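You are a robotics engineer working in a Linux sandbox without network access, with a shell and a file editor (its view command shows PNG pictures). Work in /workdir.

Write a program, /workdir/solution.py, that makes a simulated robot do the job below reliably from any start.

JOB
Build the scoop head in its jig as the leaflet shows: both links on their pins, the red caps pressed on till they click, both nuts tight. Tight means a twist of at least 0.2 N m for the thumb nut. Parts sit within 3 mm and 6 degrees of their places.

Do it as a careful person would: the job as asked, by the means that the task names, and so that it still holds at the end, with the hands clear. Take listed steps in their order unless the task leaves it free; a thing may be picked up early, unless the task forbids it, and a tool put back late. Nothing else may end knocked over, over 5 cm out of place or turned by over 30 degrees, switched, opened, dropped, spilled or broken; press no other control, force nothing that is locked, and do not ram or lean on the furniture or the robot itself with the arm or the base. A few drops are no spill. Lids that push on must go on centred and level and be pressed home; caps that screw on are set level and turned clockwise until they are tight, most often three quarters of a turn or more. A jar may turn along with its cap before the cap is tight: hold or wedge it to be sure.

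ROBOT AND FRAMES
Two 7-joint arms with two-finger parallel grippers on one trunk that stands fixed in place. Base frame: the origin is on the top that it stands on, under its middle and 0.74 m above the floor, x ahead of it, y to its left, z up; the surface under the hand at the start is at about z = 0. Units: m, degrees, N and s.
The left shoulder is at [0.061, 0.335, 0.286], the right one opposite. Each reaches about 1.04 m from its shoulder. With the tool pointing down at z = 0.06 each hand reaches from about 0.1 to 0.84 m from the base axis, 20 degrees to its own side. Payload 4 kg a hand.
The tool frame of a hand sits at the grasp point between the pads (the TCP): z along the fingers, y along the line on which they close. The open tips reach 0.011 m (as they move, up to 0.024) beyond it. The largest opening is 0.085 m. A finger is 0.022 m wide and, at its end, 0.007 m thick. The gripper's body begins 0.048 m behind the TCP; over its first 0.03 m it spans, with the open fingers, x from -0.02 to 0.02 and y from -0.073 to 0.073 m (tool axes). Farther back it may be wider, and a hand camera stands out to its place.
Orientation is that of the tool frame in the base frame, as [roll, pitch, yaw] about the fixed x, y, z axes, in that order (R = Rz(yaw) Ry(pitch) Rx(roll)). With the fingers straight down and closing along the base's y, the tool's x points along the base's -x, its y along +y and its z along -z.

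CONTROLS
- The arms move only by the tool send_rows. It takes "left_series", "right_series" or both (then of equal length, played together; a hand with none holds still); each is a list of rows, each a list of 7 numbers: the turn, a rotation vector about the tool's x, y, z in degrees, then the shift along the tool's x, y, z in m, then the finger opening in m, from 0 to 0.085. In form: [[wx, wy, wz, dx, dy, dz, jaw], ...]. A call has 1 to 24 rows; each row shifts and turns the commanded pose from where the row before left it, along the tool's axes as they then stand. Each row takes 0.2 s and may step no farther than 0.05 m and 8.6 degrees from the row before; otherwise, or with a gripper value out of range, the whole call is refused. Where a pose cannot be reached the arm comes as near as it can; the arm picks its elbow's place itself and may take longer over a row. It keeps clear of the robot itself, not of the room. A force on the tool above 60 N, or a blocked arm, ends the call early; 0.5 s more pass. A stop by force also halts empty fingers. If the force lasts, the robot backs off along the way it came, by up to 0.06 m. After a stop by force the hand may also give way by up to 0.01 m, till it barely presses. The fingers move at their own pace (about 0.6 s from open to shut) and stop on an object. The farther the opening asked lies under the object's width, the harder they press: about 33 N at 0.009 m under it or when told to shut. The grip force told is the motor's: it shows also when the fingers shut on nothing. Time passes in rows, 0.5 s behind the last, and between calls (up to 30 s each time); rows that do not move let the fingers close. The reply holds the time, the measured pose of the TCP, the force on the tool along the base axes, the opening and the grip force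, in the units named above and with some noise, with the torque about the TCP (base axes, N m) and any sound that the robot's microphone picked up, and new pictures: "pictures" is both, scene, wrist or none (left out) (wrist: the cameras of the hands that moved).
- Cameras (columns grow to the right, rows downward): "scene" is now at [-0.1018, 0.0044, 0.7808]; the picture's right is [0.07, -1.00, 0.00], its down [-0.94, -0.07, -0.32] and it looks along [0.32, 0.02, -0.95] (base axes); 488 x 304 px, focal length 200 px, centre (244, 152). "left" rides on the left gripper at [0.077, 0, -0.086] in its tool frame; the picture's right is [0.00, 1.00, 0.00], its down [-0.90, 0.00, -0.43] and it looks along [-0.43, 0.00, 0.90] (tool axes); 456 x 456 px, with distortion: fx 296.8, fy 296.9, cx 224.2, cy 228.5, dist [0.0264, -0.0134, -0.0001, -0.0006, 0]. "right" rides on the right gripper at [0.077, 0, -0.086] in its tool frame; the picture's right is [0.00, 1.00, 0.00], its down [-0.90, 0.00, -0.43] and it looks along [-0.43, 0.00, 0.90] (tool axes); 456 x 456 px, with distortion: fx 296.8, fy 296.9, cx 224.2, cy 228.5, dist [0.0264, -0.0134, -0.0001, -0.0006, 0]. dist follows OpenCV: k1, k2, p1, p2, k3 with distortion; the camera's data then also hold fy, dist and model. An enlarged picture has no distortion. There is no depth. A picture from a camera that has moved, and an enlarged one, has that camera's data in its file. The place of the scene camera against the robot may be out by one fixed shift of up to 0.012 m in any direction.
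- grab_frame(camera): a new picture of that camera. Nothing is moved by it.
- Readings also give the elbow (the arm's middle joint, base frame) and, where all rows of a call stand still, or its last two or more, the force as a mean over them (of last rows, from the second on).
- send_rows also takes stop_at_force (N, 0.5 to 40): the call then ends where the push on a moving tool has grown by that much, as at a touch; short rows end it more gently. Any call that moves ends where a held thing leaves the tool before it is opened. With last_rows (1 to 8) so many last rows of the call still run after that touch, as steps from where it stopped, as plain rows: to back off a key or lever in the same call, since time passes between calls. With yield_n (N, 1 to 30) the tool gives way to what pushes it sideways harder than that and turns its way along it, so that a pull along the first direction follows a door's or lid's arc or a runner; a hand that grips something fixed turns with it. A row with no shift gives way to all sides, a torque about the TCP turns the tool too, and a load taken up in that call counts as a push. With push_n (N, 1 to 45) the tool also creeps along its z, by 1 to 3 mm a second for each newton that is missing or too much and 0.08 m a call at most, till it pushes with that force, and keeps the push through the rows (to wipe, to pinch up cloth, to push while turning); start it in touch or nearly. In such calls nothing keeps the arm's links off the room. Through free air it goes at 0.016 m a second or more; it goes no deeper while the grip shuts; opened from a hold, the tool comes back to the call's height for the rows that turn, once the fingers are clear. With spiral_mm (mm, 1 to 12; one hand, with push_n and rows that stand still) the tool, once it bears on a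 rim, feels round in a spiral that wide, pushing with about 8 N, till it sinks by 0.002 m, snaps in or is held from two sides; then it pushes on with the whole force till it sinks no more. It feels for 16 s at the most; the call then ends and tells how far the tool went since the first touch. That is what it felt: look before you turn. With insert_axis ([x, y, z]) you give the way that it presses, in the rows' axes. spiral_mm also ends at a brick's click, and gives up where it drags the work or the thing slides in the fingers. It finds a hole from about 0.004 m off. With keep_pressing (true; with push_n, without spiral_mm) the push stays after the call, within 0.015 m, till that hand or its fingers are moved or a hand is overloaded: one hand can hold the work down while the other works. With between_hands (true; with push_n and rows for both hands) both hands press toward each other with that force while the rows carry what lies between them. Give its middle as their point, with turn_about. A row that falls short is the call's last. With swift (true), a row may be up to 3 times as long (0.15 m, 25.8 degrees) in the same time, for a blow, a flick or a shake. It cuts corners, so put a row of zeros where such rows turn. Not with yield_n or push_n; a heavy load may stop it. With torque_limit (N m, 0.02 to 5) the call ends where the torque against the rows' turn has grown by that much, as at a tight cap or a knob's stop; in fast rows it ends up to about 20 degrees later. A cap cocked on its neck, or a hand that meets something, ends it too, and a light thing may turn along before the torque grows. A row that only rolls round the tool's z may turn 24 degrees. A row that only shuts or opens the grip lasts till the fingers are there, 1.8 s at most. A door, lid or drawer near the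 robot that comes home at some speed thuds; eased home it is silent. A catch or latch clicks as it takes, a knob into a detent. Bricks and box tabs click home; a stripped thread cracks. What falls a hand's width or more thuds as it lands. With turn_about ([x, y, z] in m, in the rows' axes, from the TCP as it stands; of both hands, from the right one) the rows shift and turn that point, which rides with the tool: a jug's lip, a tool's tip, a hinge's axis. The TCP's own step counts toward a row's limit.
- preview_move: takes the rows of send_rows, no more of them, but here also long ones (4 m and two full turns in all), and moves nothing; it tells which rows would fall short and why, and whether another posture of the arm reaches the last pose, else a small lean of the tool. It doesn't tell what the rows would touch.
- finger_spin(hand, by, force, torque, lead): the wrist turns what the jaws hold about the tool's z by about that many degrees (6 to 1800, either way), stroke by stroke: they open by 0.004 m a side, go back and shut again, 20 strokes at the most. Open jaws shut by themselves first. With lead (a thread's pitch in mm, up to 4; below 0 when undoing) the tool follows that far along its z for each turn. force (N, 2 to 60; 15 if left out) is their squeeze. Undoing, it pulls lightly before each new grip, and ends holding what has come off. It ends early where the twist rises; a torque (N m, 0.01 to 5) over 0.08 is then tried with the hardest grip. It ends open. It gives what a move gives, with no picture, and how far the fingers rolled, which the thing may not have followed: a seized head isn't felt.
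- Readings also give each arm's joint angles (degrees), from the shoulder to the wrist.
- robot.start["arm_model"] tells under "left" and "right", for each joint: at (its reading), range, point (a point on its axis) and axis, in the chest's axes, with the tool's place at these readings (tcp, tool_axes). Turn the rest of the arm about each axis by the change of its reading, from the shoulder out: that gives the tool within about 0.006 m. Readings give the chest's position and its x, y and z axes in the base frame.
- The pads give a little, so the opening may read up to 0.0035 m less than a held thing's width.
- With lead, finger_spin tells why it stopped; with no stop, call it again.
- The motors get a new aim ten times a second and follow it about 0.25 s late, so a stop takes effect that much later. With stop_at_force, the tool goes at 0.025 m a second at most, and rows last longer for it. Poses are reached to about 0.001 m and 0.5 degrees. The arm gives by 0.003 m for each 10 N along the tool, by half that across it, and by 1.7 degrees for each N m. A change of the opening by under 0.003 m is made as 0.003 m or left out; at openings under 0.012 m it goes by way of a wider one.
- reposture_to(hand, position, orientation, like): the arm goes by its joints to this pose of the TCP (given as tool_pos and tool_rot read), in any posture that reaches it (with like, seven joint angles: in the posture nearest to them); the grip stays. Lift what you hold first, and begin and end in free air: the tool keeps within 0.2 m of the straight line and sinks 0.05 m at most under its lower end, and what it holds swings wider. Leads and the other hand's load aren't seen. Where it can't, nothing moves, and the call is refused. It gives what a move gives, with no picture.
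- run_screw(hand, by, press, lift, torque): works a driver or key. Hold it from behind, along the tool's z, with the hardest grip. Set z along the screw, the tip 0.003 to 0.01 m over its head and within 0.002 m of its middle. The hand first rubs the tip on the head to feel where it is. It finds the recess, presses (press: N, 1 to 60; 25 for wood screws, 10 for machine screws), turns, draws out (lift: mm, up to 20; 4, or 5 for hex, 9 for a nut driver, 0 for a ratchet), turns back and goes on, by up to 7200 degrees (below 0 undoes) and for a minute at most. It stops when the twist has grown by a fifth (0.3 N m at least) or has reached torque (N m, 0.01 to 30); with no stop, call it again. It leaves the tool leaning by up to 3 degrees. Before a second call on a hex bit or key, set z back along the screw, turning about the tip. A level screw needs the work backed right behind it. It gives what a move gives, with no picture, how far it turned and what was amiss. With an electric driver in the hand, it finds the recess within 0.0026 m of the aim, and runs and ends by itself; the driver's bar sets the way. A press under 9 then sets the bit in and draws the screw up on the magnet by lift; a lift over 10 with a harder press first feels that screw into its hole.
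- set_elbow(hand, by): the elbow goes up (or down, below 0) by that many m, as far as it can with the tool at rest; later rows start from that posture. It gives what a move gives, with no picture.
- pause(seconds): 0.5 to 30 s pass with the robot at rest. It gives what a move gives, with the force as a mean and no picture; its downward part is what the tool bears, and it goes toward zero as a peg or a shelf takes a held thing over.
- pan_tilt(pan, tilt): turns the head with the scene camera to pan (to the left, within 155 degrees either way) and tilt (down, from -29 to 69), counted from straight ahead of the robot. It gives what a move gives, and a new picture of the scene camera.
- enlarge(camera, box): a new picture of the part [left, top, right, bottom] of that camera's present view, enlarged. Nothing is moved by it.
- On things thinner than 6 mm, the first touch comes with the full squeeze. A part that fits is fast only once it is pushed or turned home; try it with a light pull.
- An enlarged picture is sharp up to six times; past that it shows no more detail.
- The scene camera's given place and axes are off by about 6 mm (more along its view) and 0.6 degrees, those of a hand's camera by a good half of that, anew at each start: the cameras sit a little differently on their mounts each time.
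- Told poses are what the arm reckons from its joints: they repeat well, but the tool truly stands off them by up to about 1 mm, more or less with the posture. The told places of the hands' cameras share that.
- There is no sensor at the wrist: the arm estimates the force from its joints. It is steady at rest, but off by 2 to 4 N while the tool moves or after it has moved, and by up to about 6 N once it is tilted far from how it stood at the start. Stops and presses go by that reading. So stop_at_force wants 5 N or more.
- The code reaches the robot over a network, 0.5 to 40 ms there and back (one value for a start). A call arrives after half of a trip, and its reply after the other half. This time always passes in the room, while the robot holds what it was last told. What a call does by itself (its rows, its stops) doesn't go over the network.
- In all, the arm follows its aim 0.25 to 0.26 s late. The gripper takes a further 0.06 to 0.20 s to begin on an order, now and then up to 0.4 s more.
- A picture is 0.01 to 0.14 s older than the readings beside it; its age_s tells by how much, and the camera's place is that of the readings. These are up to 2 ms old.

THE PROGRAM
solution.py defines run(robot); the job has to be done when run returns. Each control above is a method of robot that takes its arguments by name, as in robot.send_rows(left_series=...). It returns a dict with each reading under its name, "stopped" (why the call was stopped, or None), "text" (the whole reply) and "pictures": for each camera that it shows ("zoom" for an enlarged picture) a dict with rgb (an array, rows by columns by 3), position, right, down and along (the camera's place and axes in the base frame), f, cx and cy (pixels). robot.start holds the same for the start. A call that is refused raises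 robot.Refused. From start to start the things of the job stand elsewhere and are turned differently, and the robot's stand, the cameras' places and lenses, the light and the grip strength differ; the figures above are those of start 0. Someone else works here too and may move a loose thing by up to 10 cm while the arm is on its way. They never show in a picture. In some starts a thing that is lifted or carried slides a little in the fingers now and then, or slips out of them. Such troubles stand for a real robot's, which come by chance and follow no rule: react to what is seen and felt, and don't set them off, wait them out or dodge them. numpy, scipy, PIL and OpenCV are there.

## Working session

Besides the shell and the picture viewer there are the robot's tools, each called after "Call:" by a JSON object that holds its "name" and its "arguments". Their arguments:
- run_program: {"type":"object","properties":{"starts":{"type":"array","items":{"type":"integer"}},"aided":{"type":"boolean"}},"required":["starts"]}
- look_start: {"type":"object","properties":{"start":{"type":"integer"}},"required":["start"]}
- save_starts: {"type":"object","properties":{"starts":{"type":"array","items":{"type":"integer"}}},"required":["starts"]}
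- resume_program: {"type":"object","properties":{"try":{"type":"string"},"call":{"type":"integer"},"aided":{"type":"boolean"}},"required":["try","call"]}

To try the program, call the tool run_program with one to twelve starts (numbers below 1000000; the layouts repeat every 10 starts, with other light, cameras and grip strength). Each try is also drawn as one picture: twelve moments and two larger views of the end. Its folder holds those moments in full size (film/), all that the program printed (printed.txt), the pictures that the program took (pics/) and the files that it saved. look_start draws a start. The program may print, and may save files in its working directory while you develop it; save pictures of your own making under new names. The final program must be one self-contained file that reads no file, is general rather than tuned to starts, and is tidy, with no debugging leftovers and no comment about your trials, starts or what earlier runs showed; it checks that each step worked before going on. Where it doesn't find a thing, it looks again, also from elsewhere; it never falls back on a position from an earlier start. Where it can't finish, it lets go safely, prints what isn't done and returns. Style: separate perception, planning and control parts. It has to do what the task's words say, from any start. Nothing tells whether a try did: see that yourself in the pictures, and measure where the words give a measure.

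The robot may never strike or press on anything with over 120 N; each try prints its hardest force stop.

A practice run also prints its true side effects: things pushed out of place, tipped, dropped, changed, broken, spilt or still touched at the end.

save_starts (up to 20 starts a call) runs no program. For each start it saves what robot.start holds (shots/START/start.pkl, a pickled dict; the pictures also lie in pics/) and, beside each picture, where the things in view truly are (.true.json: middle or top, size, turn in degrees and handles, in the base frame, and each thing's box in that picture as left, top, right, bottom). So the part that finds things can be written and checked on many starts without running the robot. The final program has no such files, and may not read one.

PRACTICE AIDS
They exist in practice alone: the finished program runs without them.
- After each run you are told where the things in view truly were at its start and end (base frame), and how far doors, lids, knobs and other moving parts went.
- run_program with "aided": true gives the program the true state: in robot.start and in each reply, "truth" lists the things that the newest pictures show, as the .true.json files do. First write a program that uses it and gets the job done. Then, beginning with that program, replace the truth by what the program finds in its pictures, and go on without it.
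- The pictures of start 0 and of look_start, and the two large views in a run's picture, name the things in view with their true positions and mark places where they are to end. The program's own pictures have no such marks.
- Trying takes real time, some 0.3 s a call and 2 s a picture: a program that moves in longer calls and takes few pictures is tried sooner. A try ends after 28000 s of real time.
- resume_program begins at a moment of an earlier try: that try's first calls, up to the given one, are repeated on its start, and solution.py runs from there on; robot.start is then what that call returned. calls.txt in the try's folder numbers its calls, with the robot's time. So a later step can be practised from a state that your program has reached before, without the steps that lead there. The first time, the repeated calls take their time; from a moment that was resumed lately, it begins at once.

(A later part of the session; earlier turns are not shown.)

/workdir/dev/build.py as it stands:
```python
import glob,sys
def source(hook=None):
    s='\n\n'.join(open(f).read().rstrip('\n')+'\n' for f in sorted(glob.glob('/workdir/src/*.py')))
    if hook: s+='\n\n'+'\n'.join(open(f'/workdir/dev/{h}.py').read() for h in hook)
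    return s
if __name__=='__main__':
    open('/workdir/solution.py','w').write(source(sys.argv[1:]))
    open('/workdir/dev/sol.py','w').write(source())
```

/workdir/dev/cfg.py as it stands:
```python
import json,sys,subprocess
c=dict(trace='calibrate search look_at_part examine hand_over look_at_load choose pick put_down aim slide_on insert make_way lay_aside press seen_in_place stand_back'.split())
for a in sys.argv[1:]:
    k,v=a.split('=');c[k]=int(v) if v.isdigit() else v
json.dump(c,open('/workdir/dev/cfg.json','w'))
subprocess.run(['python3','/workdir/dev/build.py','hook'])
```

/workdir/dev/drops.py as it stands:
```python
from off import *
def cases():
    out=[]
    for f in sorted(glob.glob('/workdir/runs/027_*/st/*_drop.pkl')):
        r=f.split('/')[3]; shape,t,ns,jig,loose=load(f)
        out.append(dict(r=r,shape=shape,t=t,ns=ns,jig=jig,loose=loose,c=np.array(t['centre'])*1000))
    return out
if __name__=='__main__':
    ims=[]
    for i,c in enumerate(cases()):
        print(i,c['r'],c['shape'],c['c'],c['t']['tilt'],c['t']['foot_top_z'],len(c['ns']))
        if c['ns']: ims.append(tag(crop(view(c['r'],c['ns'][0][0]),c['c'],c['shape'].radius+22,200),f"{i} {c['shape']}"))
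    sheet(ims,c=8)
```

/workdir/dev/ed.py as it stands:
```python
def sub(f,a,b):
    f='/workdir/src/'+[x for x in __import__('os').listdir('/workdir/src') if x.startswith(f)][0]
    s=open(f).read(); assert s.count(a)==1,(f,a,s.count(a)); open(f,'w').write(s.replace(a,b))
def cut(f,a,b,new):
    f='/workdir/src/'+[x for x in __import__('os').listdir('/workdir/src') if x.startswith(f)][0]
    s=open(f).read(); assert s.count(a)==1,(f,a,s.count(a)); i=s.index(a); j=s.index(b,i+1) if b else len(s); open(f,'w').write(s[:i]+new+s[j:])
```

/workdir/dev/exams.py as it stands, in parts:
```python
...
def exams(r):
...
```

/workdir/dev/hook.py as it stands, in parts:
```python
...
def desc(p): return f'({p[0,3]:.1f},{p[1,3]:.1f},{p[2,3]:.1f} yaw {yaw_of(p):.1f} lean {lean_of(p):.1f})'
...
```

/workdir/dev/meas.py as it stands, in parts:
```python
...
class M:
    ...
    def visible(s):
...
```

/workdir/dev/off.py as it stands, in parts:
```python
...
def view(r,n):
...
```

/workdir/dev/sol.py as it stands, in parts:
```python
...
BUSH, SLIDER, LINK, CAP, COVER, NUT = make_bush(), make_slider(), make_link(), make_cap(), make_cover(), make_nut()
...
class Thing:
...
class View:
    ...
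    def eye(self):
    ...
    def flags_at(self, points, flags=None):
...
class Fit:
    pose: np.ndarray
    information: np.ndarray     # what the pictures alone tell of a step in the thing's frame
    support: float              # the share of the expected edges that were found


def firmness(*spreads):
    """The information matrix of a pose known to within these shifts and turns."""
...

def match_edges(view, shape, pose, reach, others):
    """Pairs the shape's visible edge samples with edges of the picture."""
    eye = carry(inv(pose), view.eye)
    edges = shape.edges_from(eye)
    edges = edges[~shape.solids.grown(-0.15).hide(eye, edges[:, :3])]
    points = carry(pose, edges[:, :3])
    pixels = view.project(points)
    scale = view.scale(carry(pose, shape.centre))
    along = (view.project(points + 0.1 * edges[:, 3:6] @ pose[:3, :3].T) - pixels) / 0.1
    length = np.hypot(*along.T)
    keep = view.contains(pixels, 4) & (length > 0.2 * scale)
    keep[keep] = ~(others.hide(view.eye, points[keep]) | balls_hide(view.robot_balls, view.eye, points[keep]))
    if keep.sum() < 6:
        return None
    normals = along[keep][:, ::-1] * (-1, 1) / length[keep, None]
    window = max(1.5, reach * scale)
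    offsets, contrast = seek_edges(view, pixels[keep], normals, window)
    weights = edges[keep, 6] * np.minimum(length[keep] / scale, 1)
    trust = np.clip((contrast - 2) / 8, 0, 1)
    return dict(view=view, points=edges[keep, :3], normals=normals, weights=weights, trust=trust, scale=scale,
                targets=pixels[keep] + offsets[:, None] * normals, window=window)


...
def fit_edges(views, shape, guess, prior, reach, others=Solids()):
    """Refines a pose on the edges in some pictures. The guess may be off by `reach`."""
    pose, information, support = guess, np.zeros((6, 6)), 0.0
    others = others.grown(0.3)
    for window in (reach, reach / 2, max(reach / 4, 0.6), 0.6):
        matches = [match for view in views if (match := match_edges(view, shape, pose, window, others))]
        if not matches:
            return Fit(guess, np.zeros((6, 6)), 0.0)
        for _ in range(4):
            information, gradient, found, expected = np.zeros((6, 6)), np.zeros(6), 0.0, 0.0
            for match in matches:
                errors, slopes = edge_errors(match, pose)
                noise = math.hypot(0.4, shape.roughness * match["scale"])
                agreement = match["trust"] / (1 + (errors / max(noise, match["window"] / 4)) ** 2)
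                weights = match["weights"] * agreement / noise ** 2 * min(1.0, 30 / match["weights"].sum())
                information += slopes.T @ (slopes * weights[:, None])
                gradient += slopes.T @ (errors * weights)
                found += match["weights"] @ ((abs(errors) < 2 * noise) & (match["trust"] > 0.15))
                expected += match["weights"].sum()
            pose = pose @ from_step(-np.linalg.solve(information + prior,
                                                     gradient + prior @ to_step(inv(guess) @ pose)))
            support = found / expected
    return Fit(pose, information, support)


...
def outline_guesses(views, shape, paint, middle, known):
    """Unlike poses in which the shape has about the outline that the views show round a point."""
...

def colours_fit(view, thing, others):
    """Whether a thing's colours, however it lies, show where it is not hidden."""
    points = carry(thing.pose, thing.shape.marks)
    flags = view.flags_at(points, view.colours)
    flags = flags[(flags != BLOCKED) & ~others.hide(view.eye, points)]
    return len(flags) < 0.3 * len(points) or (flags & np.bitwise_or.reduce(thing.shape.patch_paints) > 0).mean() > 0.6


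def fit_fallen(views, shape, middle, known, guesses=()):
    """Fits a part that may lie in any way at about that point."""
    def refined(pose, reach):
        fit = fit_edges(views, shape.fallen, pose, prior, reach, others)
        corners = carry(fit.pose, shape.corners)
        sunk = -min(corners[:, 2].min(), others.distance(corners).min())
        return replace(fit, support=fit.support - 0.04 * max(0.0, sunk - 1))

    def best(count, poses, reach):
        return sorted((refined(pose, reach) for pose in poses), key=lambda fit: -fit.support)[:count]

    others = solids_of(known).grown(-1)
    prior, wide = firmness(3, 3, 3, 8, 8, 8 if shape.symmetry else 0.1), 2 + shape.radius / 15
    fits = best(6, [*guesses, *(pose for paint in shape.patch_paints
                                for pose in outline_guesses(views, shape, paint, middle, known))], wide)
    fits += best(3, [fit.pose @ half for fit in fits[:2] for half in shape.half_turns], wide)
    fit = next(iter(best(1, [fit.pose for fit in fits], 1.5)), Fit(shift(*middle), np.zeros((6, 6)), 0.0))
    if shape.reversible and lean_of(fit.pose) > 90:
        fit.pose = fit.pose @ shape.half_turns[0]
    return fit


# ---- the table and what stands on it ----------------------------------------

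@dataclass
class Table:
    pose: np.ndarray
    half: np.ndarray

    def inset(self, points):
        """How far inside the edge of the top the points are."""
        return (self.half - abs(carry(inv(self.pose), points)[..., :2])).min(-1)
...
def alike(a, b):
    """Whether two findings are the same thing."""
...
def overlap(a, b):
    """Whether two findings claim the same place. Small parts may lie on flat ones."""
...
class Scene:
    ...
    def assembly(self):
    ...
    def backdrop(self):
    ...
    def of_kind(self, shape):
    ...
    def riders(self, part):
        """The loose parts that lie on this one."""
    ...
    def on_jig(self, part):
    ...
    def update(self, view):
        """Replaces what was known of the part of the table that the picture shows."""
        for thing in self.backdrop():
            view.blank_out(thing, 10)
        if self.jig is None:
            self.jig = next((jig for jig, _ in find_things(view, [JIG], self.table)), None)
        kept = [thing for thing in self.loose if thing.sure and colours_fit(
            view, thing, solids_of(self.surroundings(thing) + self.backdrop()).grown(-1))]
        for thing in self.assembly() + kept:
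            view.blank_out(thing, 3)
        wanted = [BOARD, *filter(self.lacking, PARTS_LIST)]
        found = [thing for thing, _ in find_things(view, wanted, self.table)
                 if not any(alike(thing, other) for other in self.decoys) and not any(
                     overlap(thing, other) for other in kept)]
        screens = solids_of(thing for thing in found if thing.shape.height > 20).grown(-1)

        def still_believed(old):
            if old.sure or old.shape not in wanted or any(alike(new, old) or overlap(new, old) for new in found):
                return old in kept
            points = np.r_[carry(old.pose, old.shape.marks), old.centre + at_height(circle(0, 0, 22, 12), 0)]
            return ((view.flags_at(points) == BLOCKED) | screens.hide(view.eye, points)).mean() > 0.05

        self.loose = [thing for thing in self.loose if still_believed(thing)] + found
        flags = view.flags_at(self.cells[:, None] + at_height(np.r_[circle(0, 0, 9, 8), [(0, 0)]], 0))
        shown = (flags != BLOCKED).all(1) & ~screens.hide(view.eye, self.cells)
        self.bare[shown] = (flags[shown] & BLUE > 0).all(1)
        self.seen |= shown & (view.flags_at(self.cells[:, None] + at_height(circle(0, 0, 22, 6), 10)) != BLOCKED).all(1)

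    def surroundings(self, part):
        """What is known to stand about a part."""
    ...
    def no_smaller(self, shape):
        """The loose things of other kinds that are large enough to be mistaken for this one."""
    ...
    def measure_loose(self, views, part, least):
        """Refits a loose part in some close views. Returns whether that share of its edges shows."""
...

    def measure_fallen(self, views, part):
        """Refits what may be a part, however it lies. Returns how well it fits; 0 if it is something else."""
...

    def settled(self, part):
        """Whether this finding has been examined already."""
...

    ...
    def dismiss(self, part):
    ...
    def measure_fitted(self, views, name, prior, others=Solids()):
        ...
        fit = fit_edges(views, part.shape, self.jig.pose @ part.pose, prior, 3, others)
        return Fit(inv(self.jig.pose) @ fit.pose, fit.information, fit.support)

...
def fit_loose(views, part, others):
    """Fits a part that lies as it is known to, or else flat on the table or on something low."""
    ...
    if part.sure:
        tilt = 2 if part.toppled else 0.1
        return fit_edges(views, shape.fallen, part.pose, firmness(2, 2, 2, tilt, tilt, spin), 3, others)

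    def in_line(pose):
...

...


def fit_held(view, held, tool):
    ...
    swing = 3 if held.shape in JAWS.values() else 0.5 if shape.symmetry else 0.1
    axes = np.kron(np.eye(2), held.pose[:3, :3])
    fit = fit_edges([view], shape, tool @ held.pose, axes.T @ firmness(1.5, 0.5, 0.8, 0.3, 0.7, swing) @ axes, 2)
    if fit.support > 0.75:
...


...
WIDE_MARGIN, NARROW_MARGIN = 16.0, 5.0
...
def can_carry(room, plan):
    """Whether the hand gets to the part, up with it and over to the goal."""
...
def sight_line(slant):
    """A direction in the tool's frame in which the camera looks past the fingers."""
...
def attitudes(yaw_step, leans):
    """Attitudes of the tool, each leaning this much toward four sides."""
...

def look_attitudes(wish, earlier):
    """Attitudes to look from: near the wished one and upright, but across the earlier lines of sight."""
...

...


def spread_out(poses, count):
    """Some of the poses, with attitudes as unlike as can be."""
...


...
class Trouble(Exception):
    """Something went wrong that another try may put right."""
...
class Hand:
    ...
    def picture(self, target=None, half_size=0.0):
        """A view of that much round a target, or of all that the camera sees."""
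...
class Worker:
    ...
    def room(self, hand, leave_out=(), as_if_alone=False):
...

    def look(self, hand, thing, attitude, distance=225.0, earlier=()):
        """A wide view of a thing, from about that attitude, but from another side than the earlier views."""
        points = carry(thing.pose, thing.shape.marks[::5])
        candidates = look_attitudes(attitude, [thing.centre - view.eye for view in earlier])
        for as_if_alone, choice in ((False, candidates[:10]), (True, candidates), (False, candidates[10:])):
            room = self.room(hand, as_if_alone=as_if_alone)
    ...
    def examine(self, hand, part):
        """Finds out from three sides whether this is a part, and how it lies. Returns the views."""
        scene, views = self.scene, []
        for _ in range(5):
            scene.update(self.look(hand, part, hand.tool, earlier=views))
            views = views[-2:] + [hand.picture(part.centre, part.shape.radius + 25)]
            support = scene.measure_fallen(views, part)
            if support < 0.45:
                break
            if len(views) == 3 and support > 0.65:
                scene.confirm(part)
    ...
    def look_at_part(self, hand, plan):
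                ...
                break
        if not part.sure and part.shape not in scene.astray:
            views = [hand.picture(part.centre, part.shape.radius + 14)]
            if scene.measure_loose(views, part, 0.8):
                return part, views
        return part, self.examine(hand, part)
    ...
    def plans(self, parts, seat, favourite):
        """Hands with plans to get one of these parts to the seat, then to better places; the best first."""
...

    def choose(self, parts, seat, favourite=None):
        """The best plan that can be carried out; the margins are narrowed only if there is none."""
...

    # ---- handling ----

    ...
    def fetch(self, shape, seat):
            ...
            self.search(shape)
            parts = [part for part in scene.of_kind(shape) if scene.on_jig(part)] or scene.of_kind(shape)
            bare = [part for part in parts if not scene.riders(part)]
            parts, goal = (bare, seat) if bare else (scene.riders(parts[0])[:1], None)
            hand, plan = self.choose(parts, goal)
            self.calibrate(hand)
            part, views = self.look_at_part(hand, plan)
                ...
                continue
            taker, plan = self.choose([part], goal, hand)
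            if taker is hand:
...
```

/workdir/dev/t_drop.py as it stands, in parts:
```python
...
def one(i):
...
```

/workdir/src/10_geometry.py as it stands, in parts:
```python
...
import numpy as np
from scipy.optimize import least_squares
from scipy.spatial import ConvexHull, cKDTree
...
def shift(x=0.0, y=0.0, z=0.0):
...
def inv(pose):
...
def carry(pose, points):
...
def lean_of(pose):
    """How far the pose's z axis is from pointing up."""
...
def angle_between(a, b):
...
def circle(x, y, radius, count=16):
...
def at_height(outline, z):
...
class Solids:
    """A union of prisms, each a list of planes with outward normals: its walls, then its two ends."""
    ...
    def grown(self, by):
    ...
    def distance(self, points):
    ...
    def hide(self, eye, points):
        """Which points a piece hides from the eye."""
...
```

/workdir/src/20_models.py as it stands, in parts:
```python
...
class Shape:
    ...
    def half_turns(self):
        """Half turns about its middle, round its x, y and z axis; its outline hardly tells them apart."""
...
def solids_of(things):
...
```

```bash
cd /workdir/dev; cp -r ../src src_028; cat > _e.py <<'E'
from ed import *
sub('30','''    support: float              # the share of the expected edges that were found
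''','''    support: float              # the share of the expected edges that were found
    shown: float = 0.0          # the share of the edges that nothing hides
''')
sub('30','''def match_edges(view, shape, pose, reach, others):
    """Pairs the shape's visible edge samples with edges of the picture."""
''','''def match_edges(view, shape, pose, reach, others):
    """Pairs the shape's visible edge samples with edges of the picture; None if too few are visible."""
''')
sub('30','''    return dict(view=view, points=edges[keep, :3], normals=normals, weights=weights, trust=trust, scale=scale,
                targets=pixels[keep] + offsets[:, None] * normals, window=window)''','''    return dict(view=view, points=edges[keep, :3], normals=normals, weights=weights, trust=trust, scale=scale,
                targets=pixels[keep] + offsets[:, None] * normals, window=window,
                shown=keep.sum() / (length > 0.2 * scale).sum())''')
sub('30','''    return Fit(pose, information, support)
''','''    return Fit(pose, information, support, sum(match["shown"] for match in matches) / len(views))
''')
cut('30','def fit_fallen(','# ---- the table and what stands','''def fit_fallen(views, shape, middle, known, guesses=()):
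    """Fits a part that may lie in any way at about that point.

    The support is less for a pose that is sunk into things or hidden by them.
    """
    def discounted(fit):
        corners = carry(fit.pose, shape.corners)
        sunk = -min(corners[:, 2].min(), others.distance(corners).min())
        return replace(fit, support=fit.support * min(1.0, fit.shown / 0.55) - 0.04 * max(0.0, sunk - 1))

    def best(count, poses, reach):
        poses = [pose @ shape.half_turns[0] if shape.reversible and lean_of(pose) > 90 else pose for pose in poses]
        fits = [discounted(fit_edges(views, shape.fallen, pose, prior, reach, others)) for pose in poses]
        return sorted(fits, key=lambda fit: -fit.support)[:count]

    def view_by_view(pose):
        """Judges a pose by each view alone, since the views may disagree by a little."""
        fits = [fit_edges([view], shape.fallen, pose, firmness(*[0.5] * 6), 1.2, others) for view in views]
        support = np.average([fit.support for fit in fits], weights=[fit.shown + 0.01 for fit in fits])
        return discounted(Fit(pose, fits[0].information, support, np.mean([fit.shown for fit in fits])))

    others = solids_of(known).grown(-1)
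    prior, wide = firmness(3, 3, 3, 8, 8, 8 if shape.symmetry else 0.1), 2 + shape.radius / 15
    fits = best(6, [pose for paint in shape.patch_paints
                    for pose in outline_guesses(views, shape, paint, middle, known)], wide) + best(2, guesses, wide)
    fits += best(3, [fit.pose @ half for fit in fits[:2] + fits[6:] for half in shape.half_turns], wide)
    return max((view_by_view(fit.pose) for fit in best(5, [fit.pose for fit in fits], 1.5)),
               key=lambda fit: fit.support, default=Fit(shift(*middle), np.zeros((6, 6)), 0.0))


''')
sub('30','''def colours_fit(view, thing, others):
    """Whether a thing's colours, however it lies, show where it is not hidden."""
    points = carry(thing.pose, thing.shape.marks)
    flags = view.flags_at(points, view.colours)
    flags = flags[(flags != BLOCKED) & ~others.hide(view.eye, points)]
    return len(flags) < 0.3 * len(points) or (flags & np.bitwise_or.reduce(thing.shape.patch_paints) > 0).mean() > 0.6
''','''def colours_show(view, thing, others):
    """Whether a thing's colours, however it lies, show where it is not hidden."""
    points = carry(thing.pose, thing.shape.marks)
    flags = view.flags_at(points, view.colours)
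    flags = flags[(flags != BLOCKED) & ~others.hide(view.eye, points)]
    return len(flags) > 0.3 * len(points) and (flags & np.bitwise_or.reduce(thing.shape.patch_paints) > 0).mean() > 0.55


def is_gone(view, thing):
    """Whether a picture shows the bare table where a thing was, and round about."""
    points = carry(thing.pose, thing.shape.marks)[:, None] + at_height(np.r_[circle(0, 0, 7, 6), [(0, 0)]], 0)
    return (view.flags_at(points, view.colours) & BLUE > 0).mean() > 0.93
''')
sub('30','''        kept = [thing for thing in self.loose if thing.sure and colours_fit(
            view, thing, solids_of(self.surroundings(thing) + self.backdrop()).grown(-1))]
''','''        kept = [thing for thing in self.loose if thing.sure and not is_gone(view, thing)]
''')
sub('30','''                 if not any(alike(thing, other) for other in self.decoys) and not any(
                     overlap(thing, other) for other in kept)]
''','''                 if not any(alike(thing, other) for other in self.decoys + kept)
                 and not any(overlap(thing, other) for other in kept)]
''')
cut('30','    def measure_fallen(','    def settled(','''    def measure_fallen(self, views, part, guess):
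        """Refits what may be a part, however it lies. Returns how well it fits; 0 if it is something else."""
        known = self.surroundings(part)
        fit, others = fit_fallen(views, part.shape, part.centre, known, [part.pose, guess]), solids_of(known).grown(-1)
        part.pose = fit.pose
        rivals = [thing for thing in self.no_smaller(part.shape) if overlap(thing, part)]
        if any(fit_loose(views, rival, Solids()).support > max(0.8, fit.support - 0.1) for rival in rivals):
            return 0.0
        return fit.support * (1 if any(colours_show(view, part, others) for view in views) else 0.6)

''')
sub('30','''        tilt = 2 if part.toppled else 0.1
        return fit_edges(views, shape.fallen, part.pose, firmness(2, 2, 2, tilt, tilt, spin), 3, others)
''','''        tilt, axes = 2 if part.toppled else 0.1, block_diag(part.pose[:3, :3], np.eye(3))
        return fit_edges(views, shape.fallen, part.pose, axes.T @ firmness(2, 2, 0.8, tilt, tilt, spin) @ axes, 3, others)
''')
sub('30','''    axes = np.kron(np.eye(2), held.pose[:3, :3])
''','''    axes = block_diag(held.pose[:3, :3], held.pose[:3, :3])
''')
sub('30','''        return Fit(inv(self.jig.pose) @ fit.pose, fit.information, fit.support)''','''        return replace(fit, pose=inv(self.jig.pose) @ fit.pose)''')
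sub('10','from scipy.optimize','from scipy.linalg import block_diag\nfrom scipy.optimize')
sub('70','''        scene, views = self.scene, []
        for _ in range(5):''','''        scene, views, guess = self.scene, [], part.pose
        for _ in range(5):''')
sub('70','''scene.measure_fallen(views, part)''','''scene.measure_fallen(views, part, guess)''')
sub('70','''            if len(views) == 3 and support > 0.65:''','''            if len(views) == 3 and support > 0.7:''')
sub('70','''        if not part.sure and part.shape not in scene.astray:
            views = [hand.picture(part.centre, part.shape.radius + 14)]
            if scene.measure_loose(views, part, 0.8):
''','''        if part.sure or part.shape not in scene.astray:
            views = [hand.picture(part.centre, part.shape.radius + 14)]
            if scene.measure_loose(views, part, 0.85 if part.sure else 0.8):
''')
sub('70','''        candidates = look_attitudes(attitude, [thing.centre - view.eye for view in earlier])
''','''        screens = solids_of(other for other in self.scene.assembly() if not alike(other, thing)).grown(-1)
        candidates = look_attitudes(attitude, points, screens, [thing.centre - view.eye for view in earlier])
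''')
cut('50','def look_attitudes(','def spread_out(','''def look_attitudes(wish, points, screens, earlier):
    """Attitudes to look at some points from: near the wished one, but across the earlier lines of sight."""
    def cost(attitude):
        sight = carry(attitude, sight_line(15))
        spread = math.degrees(math.acos(min(1.0, max([0.7] + [sight @ ray / np.linalg.norm(ray) for ray in earlier]))))
        hidden = screens.hide(points.mean(0) - 225 * sight, points).mean()
        return angle_between(wish, attitude) / (1 + len(earlier)) + 180 - lean_of(attitude) - 4 * spread + 200 * hidden

    return sorted([shift(*-wish[:3, 3]) @ wish, *attitudes(30, (0, 20, 40))], key=cost)


''')
E
python3 _e.py; head -22 ../src/10_geometry.py; grep -n "def hide" -B2 -A22 ../src/10_geometry.py; grep -n "class Thing" -A22 ../src/20_models.py
```

```text
"""Builds the scoop head in its jig.

Lengths are in millimetres and angles in degrees; a pose is a 4 x 4 matrix.
The file has five parts: geometry, the models of things, perception, planning
and control. The job itself, in the leaflet's order, comes last.
"""
import copy
import itertools
import math
import re
from contextlib import suppress
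from dataclasses import dataclass, replace
from functools import cached_property, lru_cache

import cv2
import numpy as np
from scipy.linalg import block_diag
from scipy.optimize import least_squares
from scipy.spatial import ConvexHull, cKDTree
from scipy.spatial.transform import Rotation


154-        return self.gaps(points).min(0) if self.pieces else np.full(len(points), np.inf)
155-
156:    def hide(self, eye, points):
157-        """Which points a piece hides from the eye."""
158-        if not self.pieces or not len(points):
159-            return np.zeros(len(points), bool)
160-        start = self._heights(points)
161-        slope = self._heights([eye]) - start
162-        cross = -start / np.where(slope == 0, 1e-9, slope)
163-        enter = np.maximum.reduceat(np.where(slope < 0, cross, 0), self._stack[1])
164-        leave = np.minimum.reduceat(np.where(slope >= 0, cross, 1), self._stack[1])
165-        return (np.maximum(enter, 0) < np.minimum(leave, 1)).any(0)
166-
167-
168-def beads(start, end, radius, count=None):
169-    """Balls (x, y, z, radius) strung along a line."""
170-    count = count or int(math.dist(start, end) / radius) + 2
171-    return np.c_[np.linspace(start, end, count), np.full(count, float(radius))]
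172-
173-
174-def carry_balls(pose, balls):
175-    return np.c_[carry(pose, balls[:, :3]), balls[:, 3]]
176-
177-
178-def ball_gap(these, those):
371:class Thing:
372-    shape: Shape
373-    pose: np.ndarray
374-    sure: bool = False      # whether it is known which way up it lies
375-
376-    @property
377-    def solids(self):
378-        return self.shape.solids.moved(self.pose)
379-
380-    @property
381-    def centre(self):
382-        return carry(self.pose, self.shape.centre)
383-
384-    @property
385-    def toppled(self):
386-        return lean_of(self.pose) > 8
387-
388-
389-def tipped(shape, rotation):
390-    """The pose of a part that lies on the table, turned like that."""
391-    return raised(rotation, -carry(rotation, shape.corners)[:, 2].min())
392-
393-
```

```bash
cd /workdir/dev; cat > _e.py <<'E'
from ed import *
sub('70','''    def look(self, hand, thing, attitude, distance=225.0, earlier=()):
        """A wide view of a thing, from about that attitude, but from another side than the earlier views."""''','''    def look(self, hand, thing, attitude, distance=225.0, screens=Solids(), earlier=()):
        """A wide view of a thing from about that attitude, past some screens and unlike the earlier views."""''')
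sub('70','''        screens = solids_of(other for other in self.scene.assembly() if not alike(other, thing)).grown(-1)
''','')
sub('70','''self.look(hand, part, hand.tool, earlier=views))''','''self.look(hand, part, hand.tool, screens=solids_of(scene.assembly()), earlier=views))''')
cut('70','    def choose(self','    # ---- handling','''    def choose(self, groups, seat, favourite=None):
        """The best plan that can be carried out for the first group of parts that has one.

        The margins are narrowed only if there is none. Parts that cannot be taken at all are sought afresh.
        """
        for parts, self.margin in itertools.product(filter(None, groups), (WIDE_MARGIN, NARROW_MARGIN)):
            for hand, plan in itertools.islice(self.plans(parts, seat, favourite), 16):
                if can_carry(self.room(hand, [plan.part], True), plan):
                    return hand, plan
        for part in itertools.chain(*groups):
            if part.sure:
                self.scene.dismiss(part)
            self.scene.astray.add(part.shape)
        raise Trouble(f"no way was found to take the {part.shape.name}")

''')
sub('70','''            parts = [part for part in scene.of_kind(shape) if scene.on_jig(part)] or scene.of_kind(shape)
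            bare = [part for part in parts if not scene.riders(part)]
            parts, goal = (bare, seat) if bare else (scene.riders(parts[0])[:1], None)
            hand, plan = self.choose(parts, goal)
''','''            parts = [part for part in scene.of_kind(shape) if not scene.riders(part)]
            parts, goal = (parts, seat) if parts else (scene.riders(scene.of_kind(shape)[0])[:1], None)
            hand, plan = self.choose([[part for part in parts if scene.on_jig(part) == fallen]
                                      for fallen in (True, False)], goal)
''')
sub('70','self.choose([part], goal, hand)','self.choose([[part]], goal, hand)')
E
python3 _e.py; cd ..; python3 dev/build.py; cd dev; cat t_drop.py | head -60
```

```text
import os; os.environ['OMP_NUM_THREADS']='1'; os.environ['OPENBLAS_NUM_THREADS']='1'
from drops import *
C=cases(); NV=int(os.environ.get('NV',3))
def one(i):
    c=C[i]; sh=c['shape']
    if not c['ns']: return None
    sh={1:JAWS[1],8:JAWS[-1]}.get(i,sh)
    rng=np.random.default_rng(i)
    views=[view(c['r'],n) for w,n in c['ns'][:NV]]
    mid=c['c']+rng.normal(0,4,3)
    jig=Thing(JIG,c['jig'])
    t=time.process_time()
    f=fit_fallen(views,sh,mid,[jig])
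    if not f: print(i,sh,'none'); return None
    th=Thing(sh,f.pose)
    tilt=c['t']['tilt']; tilt=min(tilt,180-tilt) if sh.reversible else tilt
    bad=abs(lean_of(f.pose)-tilt)>6 or abs(th.centre-c['c']).max()>3
    print(i,sh,f'sup {f.support:.2f} lean {lean_of(f.pose):.0f} true {tilt} err',th.centre-c['c'],f'low {carry(f.pose,sh.corners)[:,2].min():.1f}',f't {time.process_time()-t:.1f}','BAD'*int(bad),flush=True)
    v=views[0]; v2=View(draw(v,[th],label=False),v.pose,v.focal,v.centre,v.table,v.robot_balls)
    return tag(crop(v2,c['c'],sh.radius+10,260,1),i)
if __name__=='__main__':
    from multiprocessing import Pool
    L=[int(a) for a in sys.argv[1:]] or range(len(C))
    with Pool(2) as p: ims=p.map(one,L,1)
    sheet([i for i in ims if i is not None],c=6)
```

```bash
cd /workdir/dev; timeout 500 python3 t_drop.py 2>&1 | sort -n | awk '/BAD/ || $0 ~ /sup 0\.[0-7]/' ; cat > t1.py <<'E'
import os; os.environ['OMP_NUM_THREADS']='1'; os.environ['OPENBLAS_NUM_THREADS']='1'
from exams import *
from multiprocessing import Pool
E=[e for r in ('028_start40','028_start42','028_start43','028_start47') for e in exams(r) if len(e['ns'])==3 or (len(e['ns'])==2 and e['miss']>8)]
E=[e for i,e in enumerate(E) if e['shape'] is not BUSH or e['miss']>1.5 or i%4==0]
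def one(i):
    e=E[i];r=e['run'];vs=[view(r,n) for n in e['ns']];sh=e['shape'];t=time.process_time()
    f=fit_fallen(vs,sh,carry(e['pose'],sh.centre),e['known'],[e['pose']])
    col=any(colours_show(v,Thing(sh,f.pose),solids_of(e['known']).grown(-1)) for v in vs)
    return f"{sh.name} {r[-2:]} {e['n']} {len(vs)} miss {e['miss']:.0f} sup {f.support:.2f} shown {f.shown:.2f} col {col} {desc(f.pose)} was {desc(e['pose'])} {time.process_time()-t:.1f}s"
with Pool(2) as p:
    for l in sorted(p.map(one,range(len(E)),1)): print(l)
E
timeout 500 python3 t1.py > o.txt; awk '{for(i=1;i<=NF;i++) if($i=="sup") s=$(i+1); if (s<0.9 || /False/) print}' o.txt | cut -c1-170; wc -l o.txt
```

```text
25 link sup 0.41 lean 65 true 80 err [  1.7 -22.8  22.8] low 1.9 t 1.5 BAD
36 cap sup 0.70 lean 90 true 90 err [0.4 0.4 0.3] low 0.3 t 1.0 
bush 40 1104 2 miss 43 sup 0.21 shown 0.44 col False (215.9,131.3,23.6 yaw 153.6 lean 44.2) was (220.1,133.5,14.5 yaw 122.3 lean 84.1) 0.6s
bush 40 1462 2 miss 39 sup 0.84 shown 0.57 col False (206.9,111.8,18.7 yaw -98.7 lean 73.0) was (207.0,111.9,18.8 yaw -98.9 lean 73.4) 0.7s
bush 40 1560 2 miss 38 sup 0.59 shown 0.62 col True (200.0,108.9,37.2 yaw 37.8 lean 84.4) was (210.4,107.3,11.7 yaw -139.6 lean 9.3) 0.7s
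bush 40 334 2 miss 39 sup 0.40 shown 0.58 col True (213.3,140.1,20.5 yaw -147.5 lean 71.9) was (215.1,136.8,17.6 yaw -148.0 lean 71.2) 0.6s
bush 40 349 2 miss 86 sup 0.53 shown 0.98 col True (252.1,29.5,62.1 yaw 7.4 lean 71.1) was (252.6,30.3,63.8 yaw -172.5 lean 71.1) 0.7s
bush 40 352 3 miss 86 sup 0.39 shown 0.91 col True (252.0,29.4,61.8 yaw -173.0 lean 70.4) was (252.4,30.0,63.1 yaw -172.5 lean 71.1) 1.0s
bush 40 358 2 miss 99 sup 0.56 shown 1.00 col True (218.7,-1.0,69.1 yaw 117.0 lean 81.0) was (218.6,-1.0,69.0 yaw 118.8 lean 81.5) 0.7s
bush 40 361 3 miss 99 sup -0.09 shown 0.57 col True (213.7,21.5,48.9 yaw 136.6 lean 36.6) was (217.0,13.6,52.9 yaw -21.9 lean 77.6) 0.8s
bush 40 365 3 miss 90 sup -0.07 shown 0.65 col True (217.4,18.0,54.2 yaw -142.9 lean 51.3) was (217.1,23.3,53.0 yaw -138.2 lean 81.1) 0.9s
bush 40 368 3 miss 90 sup -0.09 shown 0.40 col True (200.6,19.3,57.5 yaw 79.7 lean 89.0) was (216.7,23.0,52.3 yaw -149.8 lean 76.4) 1.0s
bush 40 545 2 miss 82 sup -0.22 shown 0.08 col False (215.9,31.1,51.0 yaw -178.6 lean 74.5) was (218.5,29.8,59.2 yaw -178.8 lean 69.9) 0.3s
bush 40 555 2 miss 99 sup -0.16 shown 0.21 col False (245.7,12.2,47.5 yaw 173.2 lean 59.4) was (246.0,14.8,47.9 yaw -7.0 lean 60.6) 0.3s
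bush 40 665 2 miss 68 sup 0.28 shown 0.30 col False (178.9,101.0,7.8 yaw 13.4 lean 73.9) was (178.8,103.5,7.2 yaw -179.5 lean 73.9) 0.7s
bush 40 670 3 miss 73 sup 0.28 shown 0.48 col False (168.5,102.7,0.7 yaw 23.4 lean 14.7) was (165.4,112.6,7.5 yaw 0.7 lean 89.9) 0.9s
bush 40 673 3 miss 73 sup 0.20 shown 0.34 col False (165.4,112.4,7.4 yaw 2.9 lean 89.6) was (165.4,112.5,7.4 yaw 5.3 lean 89.4) 0.3s
bush 42 251 3 miss 3 sup 0.81 shown 0.90 col True (100.3,-88.5,5.6 yaw 70.0 lean 0.5) was (100.4,-88.3,5.7 yaw -160.0 lean 1.1) 1.0s
bush 42 282 2 miss 99 sup 0.13 shown 0.19 col False (216.4,41.1,2.1 yaw 118.9 lean 21.8) was (216.3,41.9,2.5 yaw 119.0 lean 24.7) 0.3s
bush 42 285 3 miss 99 sup 0.08 shown 0.07 col False (223.5,54.0,-0.4 yaw -173.0 lean 1.9) was (223.6,54.5,-0.6 yaw 7.0 lean 1.6) 0.5s
cover 47 510 2 miss 84 sup 0.69 shown 1.00 col True (374.6,-78.1,11.3 yaw 90.0 lean 2.2) was (420.4,-205.5,120.9 yaw -104.9 lean 88.1) 1.2s
nut 40 2101 3 miss 1 sup 0.89 shown 1.00 col True (438.4,-135.1,-0.9 yaw 125.0 lean 1.0) was (438.3,-135.1,-0.9 yaw 80.0 lean 0.9) 2.1s
nut 40 2167 3 miss 1 sup 0.89 shown 1.00 col True (361.6,69.3,0.0 yaw 20.0 lean 0.3) was (361.5,69.2,-0.0 yaw 2.0 lean 0.4) 2.2s
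nut 43 711 3 miss 1 sup 0.87 shown 1.00 col True (140.5,-186.0,7.2 yaw -4.6 lean 51.3) was (140.5,-186.0,7.3 yaw -2.8 lean 51.4) 1.9s
nut 43 760 2 miss 99 sup 0.26 shown 0.54 col False (382.2,-103.7,16.5 yaw 86.9 lean 65.5) was (404.3,-102.5,16.8 yaw -3.1 lean 172.7) 1.0s
nut 43 763 3 miss 99 sup 0.30 shown 0.57 col True (403.1,-104.3,10.2 yaw 19.8 lean 5.4) was (404.3,-101.9,16.3 yaw -2.8 lean 168.3) 1.5s
nut 47 631 3 miss 2 sup 0.80 shown 1.00 col True (320.1,-200.6,-0.8 yaw 22.0 lean 1.2) was (320.0,-200.5,-0.8 yaw 90.0 lean 1.4) 2.0s
nut 47 711 3 miss 2 sup 0.88 shown 1.00 col True (320.5,-200.1,-0.9 yaw 67.6 lean 0.8) was (320.6,-200.0,-0.9 yaw -2.0 lean 0.8) 2.0s
nut 47 784 3 miss 2 sup 0.85 shown 1.00 col True (62.2,182.9,-1.1 yaw -3.0 lean 0.9) was (62.2,182.9,-1.1 yaw -177.0 lean 0.7) 2.0s
nut 47 828 3 miss 0 sup 0.89 shown 1.00 col True (190.3,33.1,-0.1 yaw 178.0 lean 2.5) was (190.5,33.2,-0.2 yaw -0.0 lean 1.9) 1.9s
right jaw 42 123 3 miss 5 sup 0.85 shown 1.00 col True (400.2,77.4,27.9 yaw -39.0 lean 93.6) was (401.9,75.9,32.6 yaw -39.2 lean 90.5) 3.6s
slider 43 334 2 miss 92 sup 0.26 shown 0.72 col False (371.4,-110.0,110.8 yaw 16.6 lean 88.8) was (400.0,-129.3,13.0 yaw -90.1 lean 178.0) 2.1s
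slider 43 340 3 miss 92 sup 0.35 shown 0.72 col True (397.0,-93.9,110.6 yaw 173.7 lean 93.8) was (400.2,-129.3,12.8 yaw -90.1 lean 178.2) 4.2s
slider 43 345 3 miss 93 sup 0.24 shown 0.63 col True (378.3,-119.7,110.3 yaw 174.9 lean 90.4) was (400.7,-129.3,12.7 yaw -90.1 lean 177.9) 3.7s
slider 43 349 3 miss 68 sup 0.10 shown 0.39 col True (340.6,-74.7,113.0 yaw 142.1 lean 91.8) was (419.2,-87.9,1.1 yaw 6.4 lean 9.5) 3.0s
slider 43 355 2 miss 11 sup 0.27 shown 0.65 col True (294.3,-67.8,111.2 yaw -158.7 lean 85.5) was (324.1,-75.8,109.9 yaw 179.2 lean 88.0) 3.1s
90 o.txt
```

```bash
cd /workdir/dev; python3 build.py; (timeout 500 python3 dry.py mix 201 4 > o.txt 2>&1 &  timeout 500 python3 dry.py mix 207 4 > o2.txt 2>&1; wait); tail -8 o.txt o2.txt | cut -c1-200; cd ..; python3 dev/cfg.py
```

```text
tail: option used in invalid context -- 8
```

```bash
cd /workdir/dev; cat o.txt o2.txt | cut -c1-200 | tail -n 30
```

```text
1 9 201 FAIL sim 41 cpu 1 staged 0.0 narrow 0 ho 0 left jaw@330,-343,0/180 ['asure_fallen(views, part, guess)\n  File "/workdir/dev/sol.py", line 1296, in measure_fallen\n    return fit.support * (1 i
0 2 201 FAIL sim 63 cpu 1 staged 0.0 narrow 0 ho 0 right jaw@442,229,0/180 ['asure_fallen(views, part, guess)\n  File "/workdir/dev/sol.py", line 1296, in measure_fallen\n    return fit.support * (1 i
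2 1 201 FAIL sim 173 cpu 2 staged 0.0 narrow 0 ho 0 slider@390,103,0/0 ['asure_fallen(views, part, guess)\n  File "/workdir/dev/sol.py", line 1296, in measure_fallen\n    return fit.support * (1 if an
3 5 201 FAIL sim 70 cpu 3 staged 0.0 narrow 0 ho 0 left jaw@507,-16,16/180 ['asure_fallen(views, part, guess)\n  File "/workdir/dev/sol.py", line 1296, in measure_fallen\n    return fit.support * (1 i
0 of 4
0 1 207 OK  sim 415 cpu 8 staged 1.0 narrow 0 ho 0   
1 2 207 OK  sim 427 cpu 15 staged 2.0 narrow 0 ho 0   
3 4 207 FAIL sim 158 cpu 4 staged 0.0 narrow 0 ho 0 bush@289,-19,16/0 ['asure_fallen(views, part, guess)\n  File "/workdir/dev/sol.py", line 1296, in measure_fallen\n    return fit.support * (1 if any
2 2 207 OK  sim 373 cpu 12 staged 1.0 narrow 0 ho 0   
3 of 4
```

```bash
cd /workdir/dev; grep -n "colours_fit" dry.py dbg.py
```

```text
dry.py:118:    sol.Scene.suspects=suspects;sol.colours_fit=lambda *a:True
```

```bash
cd /workdir/dev; sed -i 's/sol.colours_fit=lambda \*a:True/sol.colours_show=lambda *a:True;sol.is_gone=lambda *a:False/' dry.py; python3 build.py; (timeout 500 python3 dry.py mix 201 4 > o.txt 2>&1 ;  timeout 500 python3 dry.py mix 207 4 > o2.txt 2>&1; wait); cat o.txt o2.txt | cut -c1-200 | tail -n 30; cd ..; python3 dev/cfg.py
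```

```text
0 2 201 OK  sim 588 cpu 20 staged 4.0 narrow 0 ho 1 right jaw@442,229,0/180 right jaw@486,-199,0/151 bush@215,-180,0/0   
2 1 201 OK  sim 452 cpu 8 staged 0.0 narrow 0 ho 0 slider@390,103,0/0 link@85,156,0/0   
1 9 201 OK  sim 590 cpu 32 staged 5.0 narrow 0 ho 1 left jaw@330,-343,0/180 slider@382,-77,0/0   
3 5 201 OK  sim 674 cpu 71 staged 6.5 narrow 0 ho 2 left jaw@507,-16,16/180 left jaw@606,-202,0/151 right jaw@203,-210,0/180   
4 of 4
0 1 207 OK  sim 415 cpu 8 staged 1.0 narrow 0 ho 0   
1 2 207 OK  sim 427 cpu 15 staged 2.0 narrow 0 ho 0   
2 2 207 OK  sim 373 cpu 12 staged 1.0 narrow 0 ho 0   
3 4 207 OK  sim 403 cpu 9 staged 0.0 narrow 0 ho 0 bush@289,-19,16/0   
4 of 4
```

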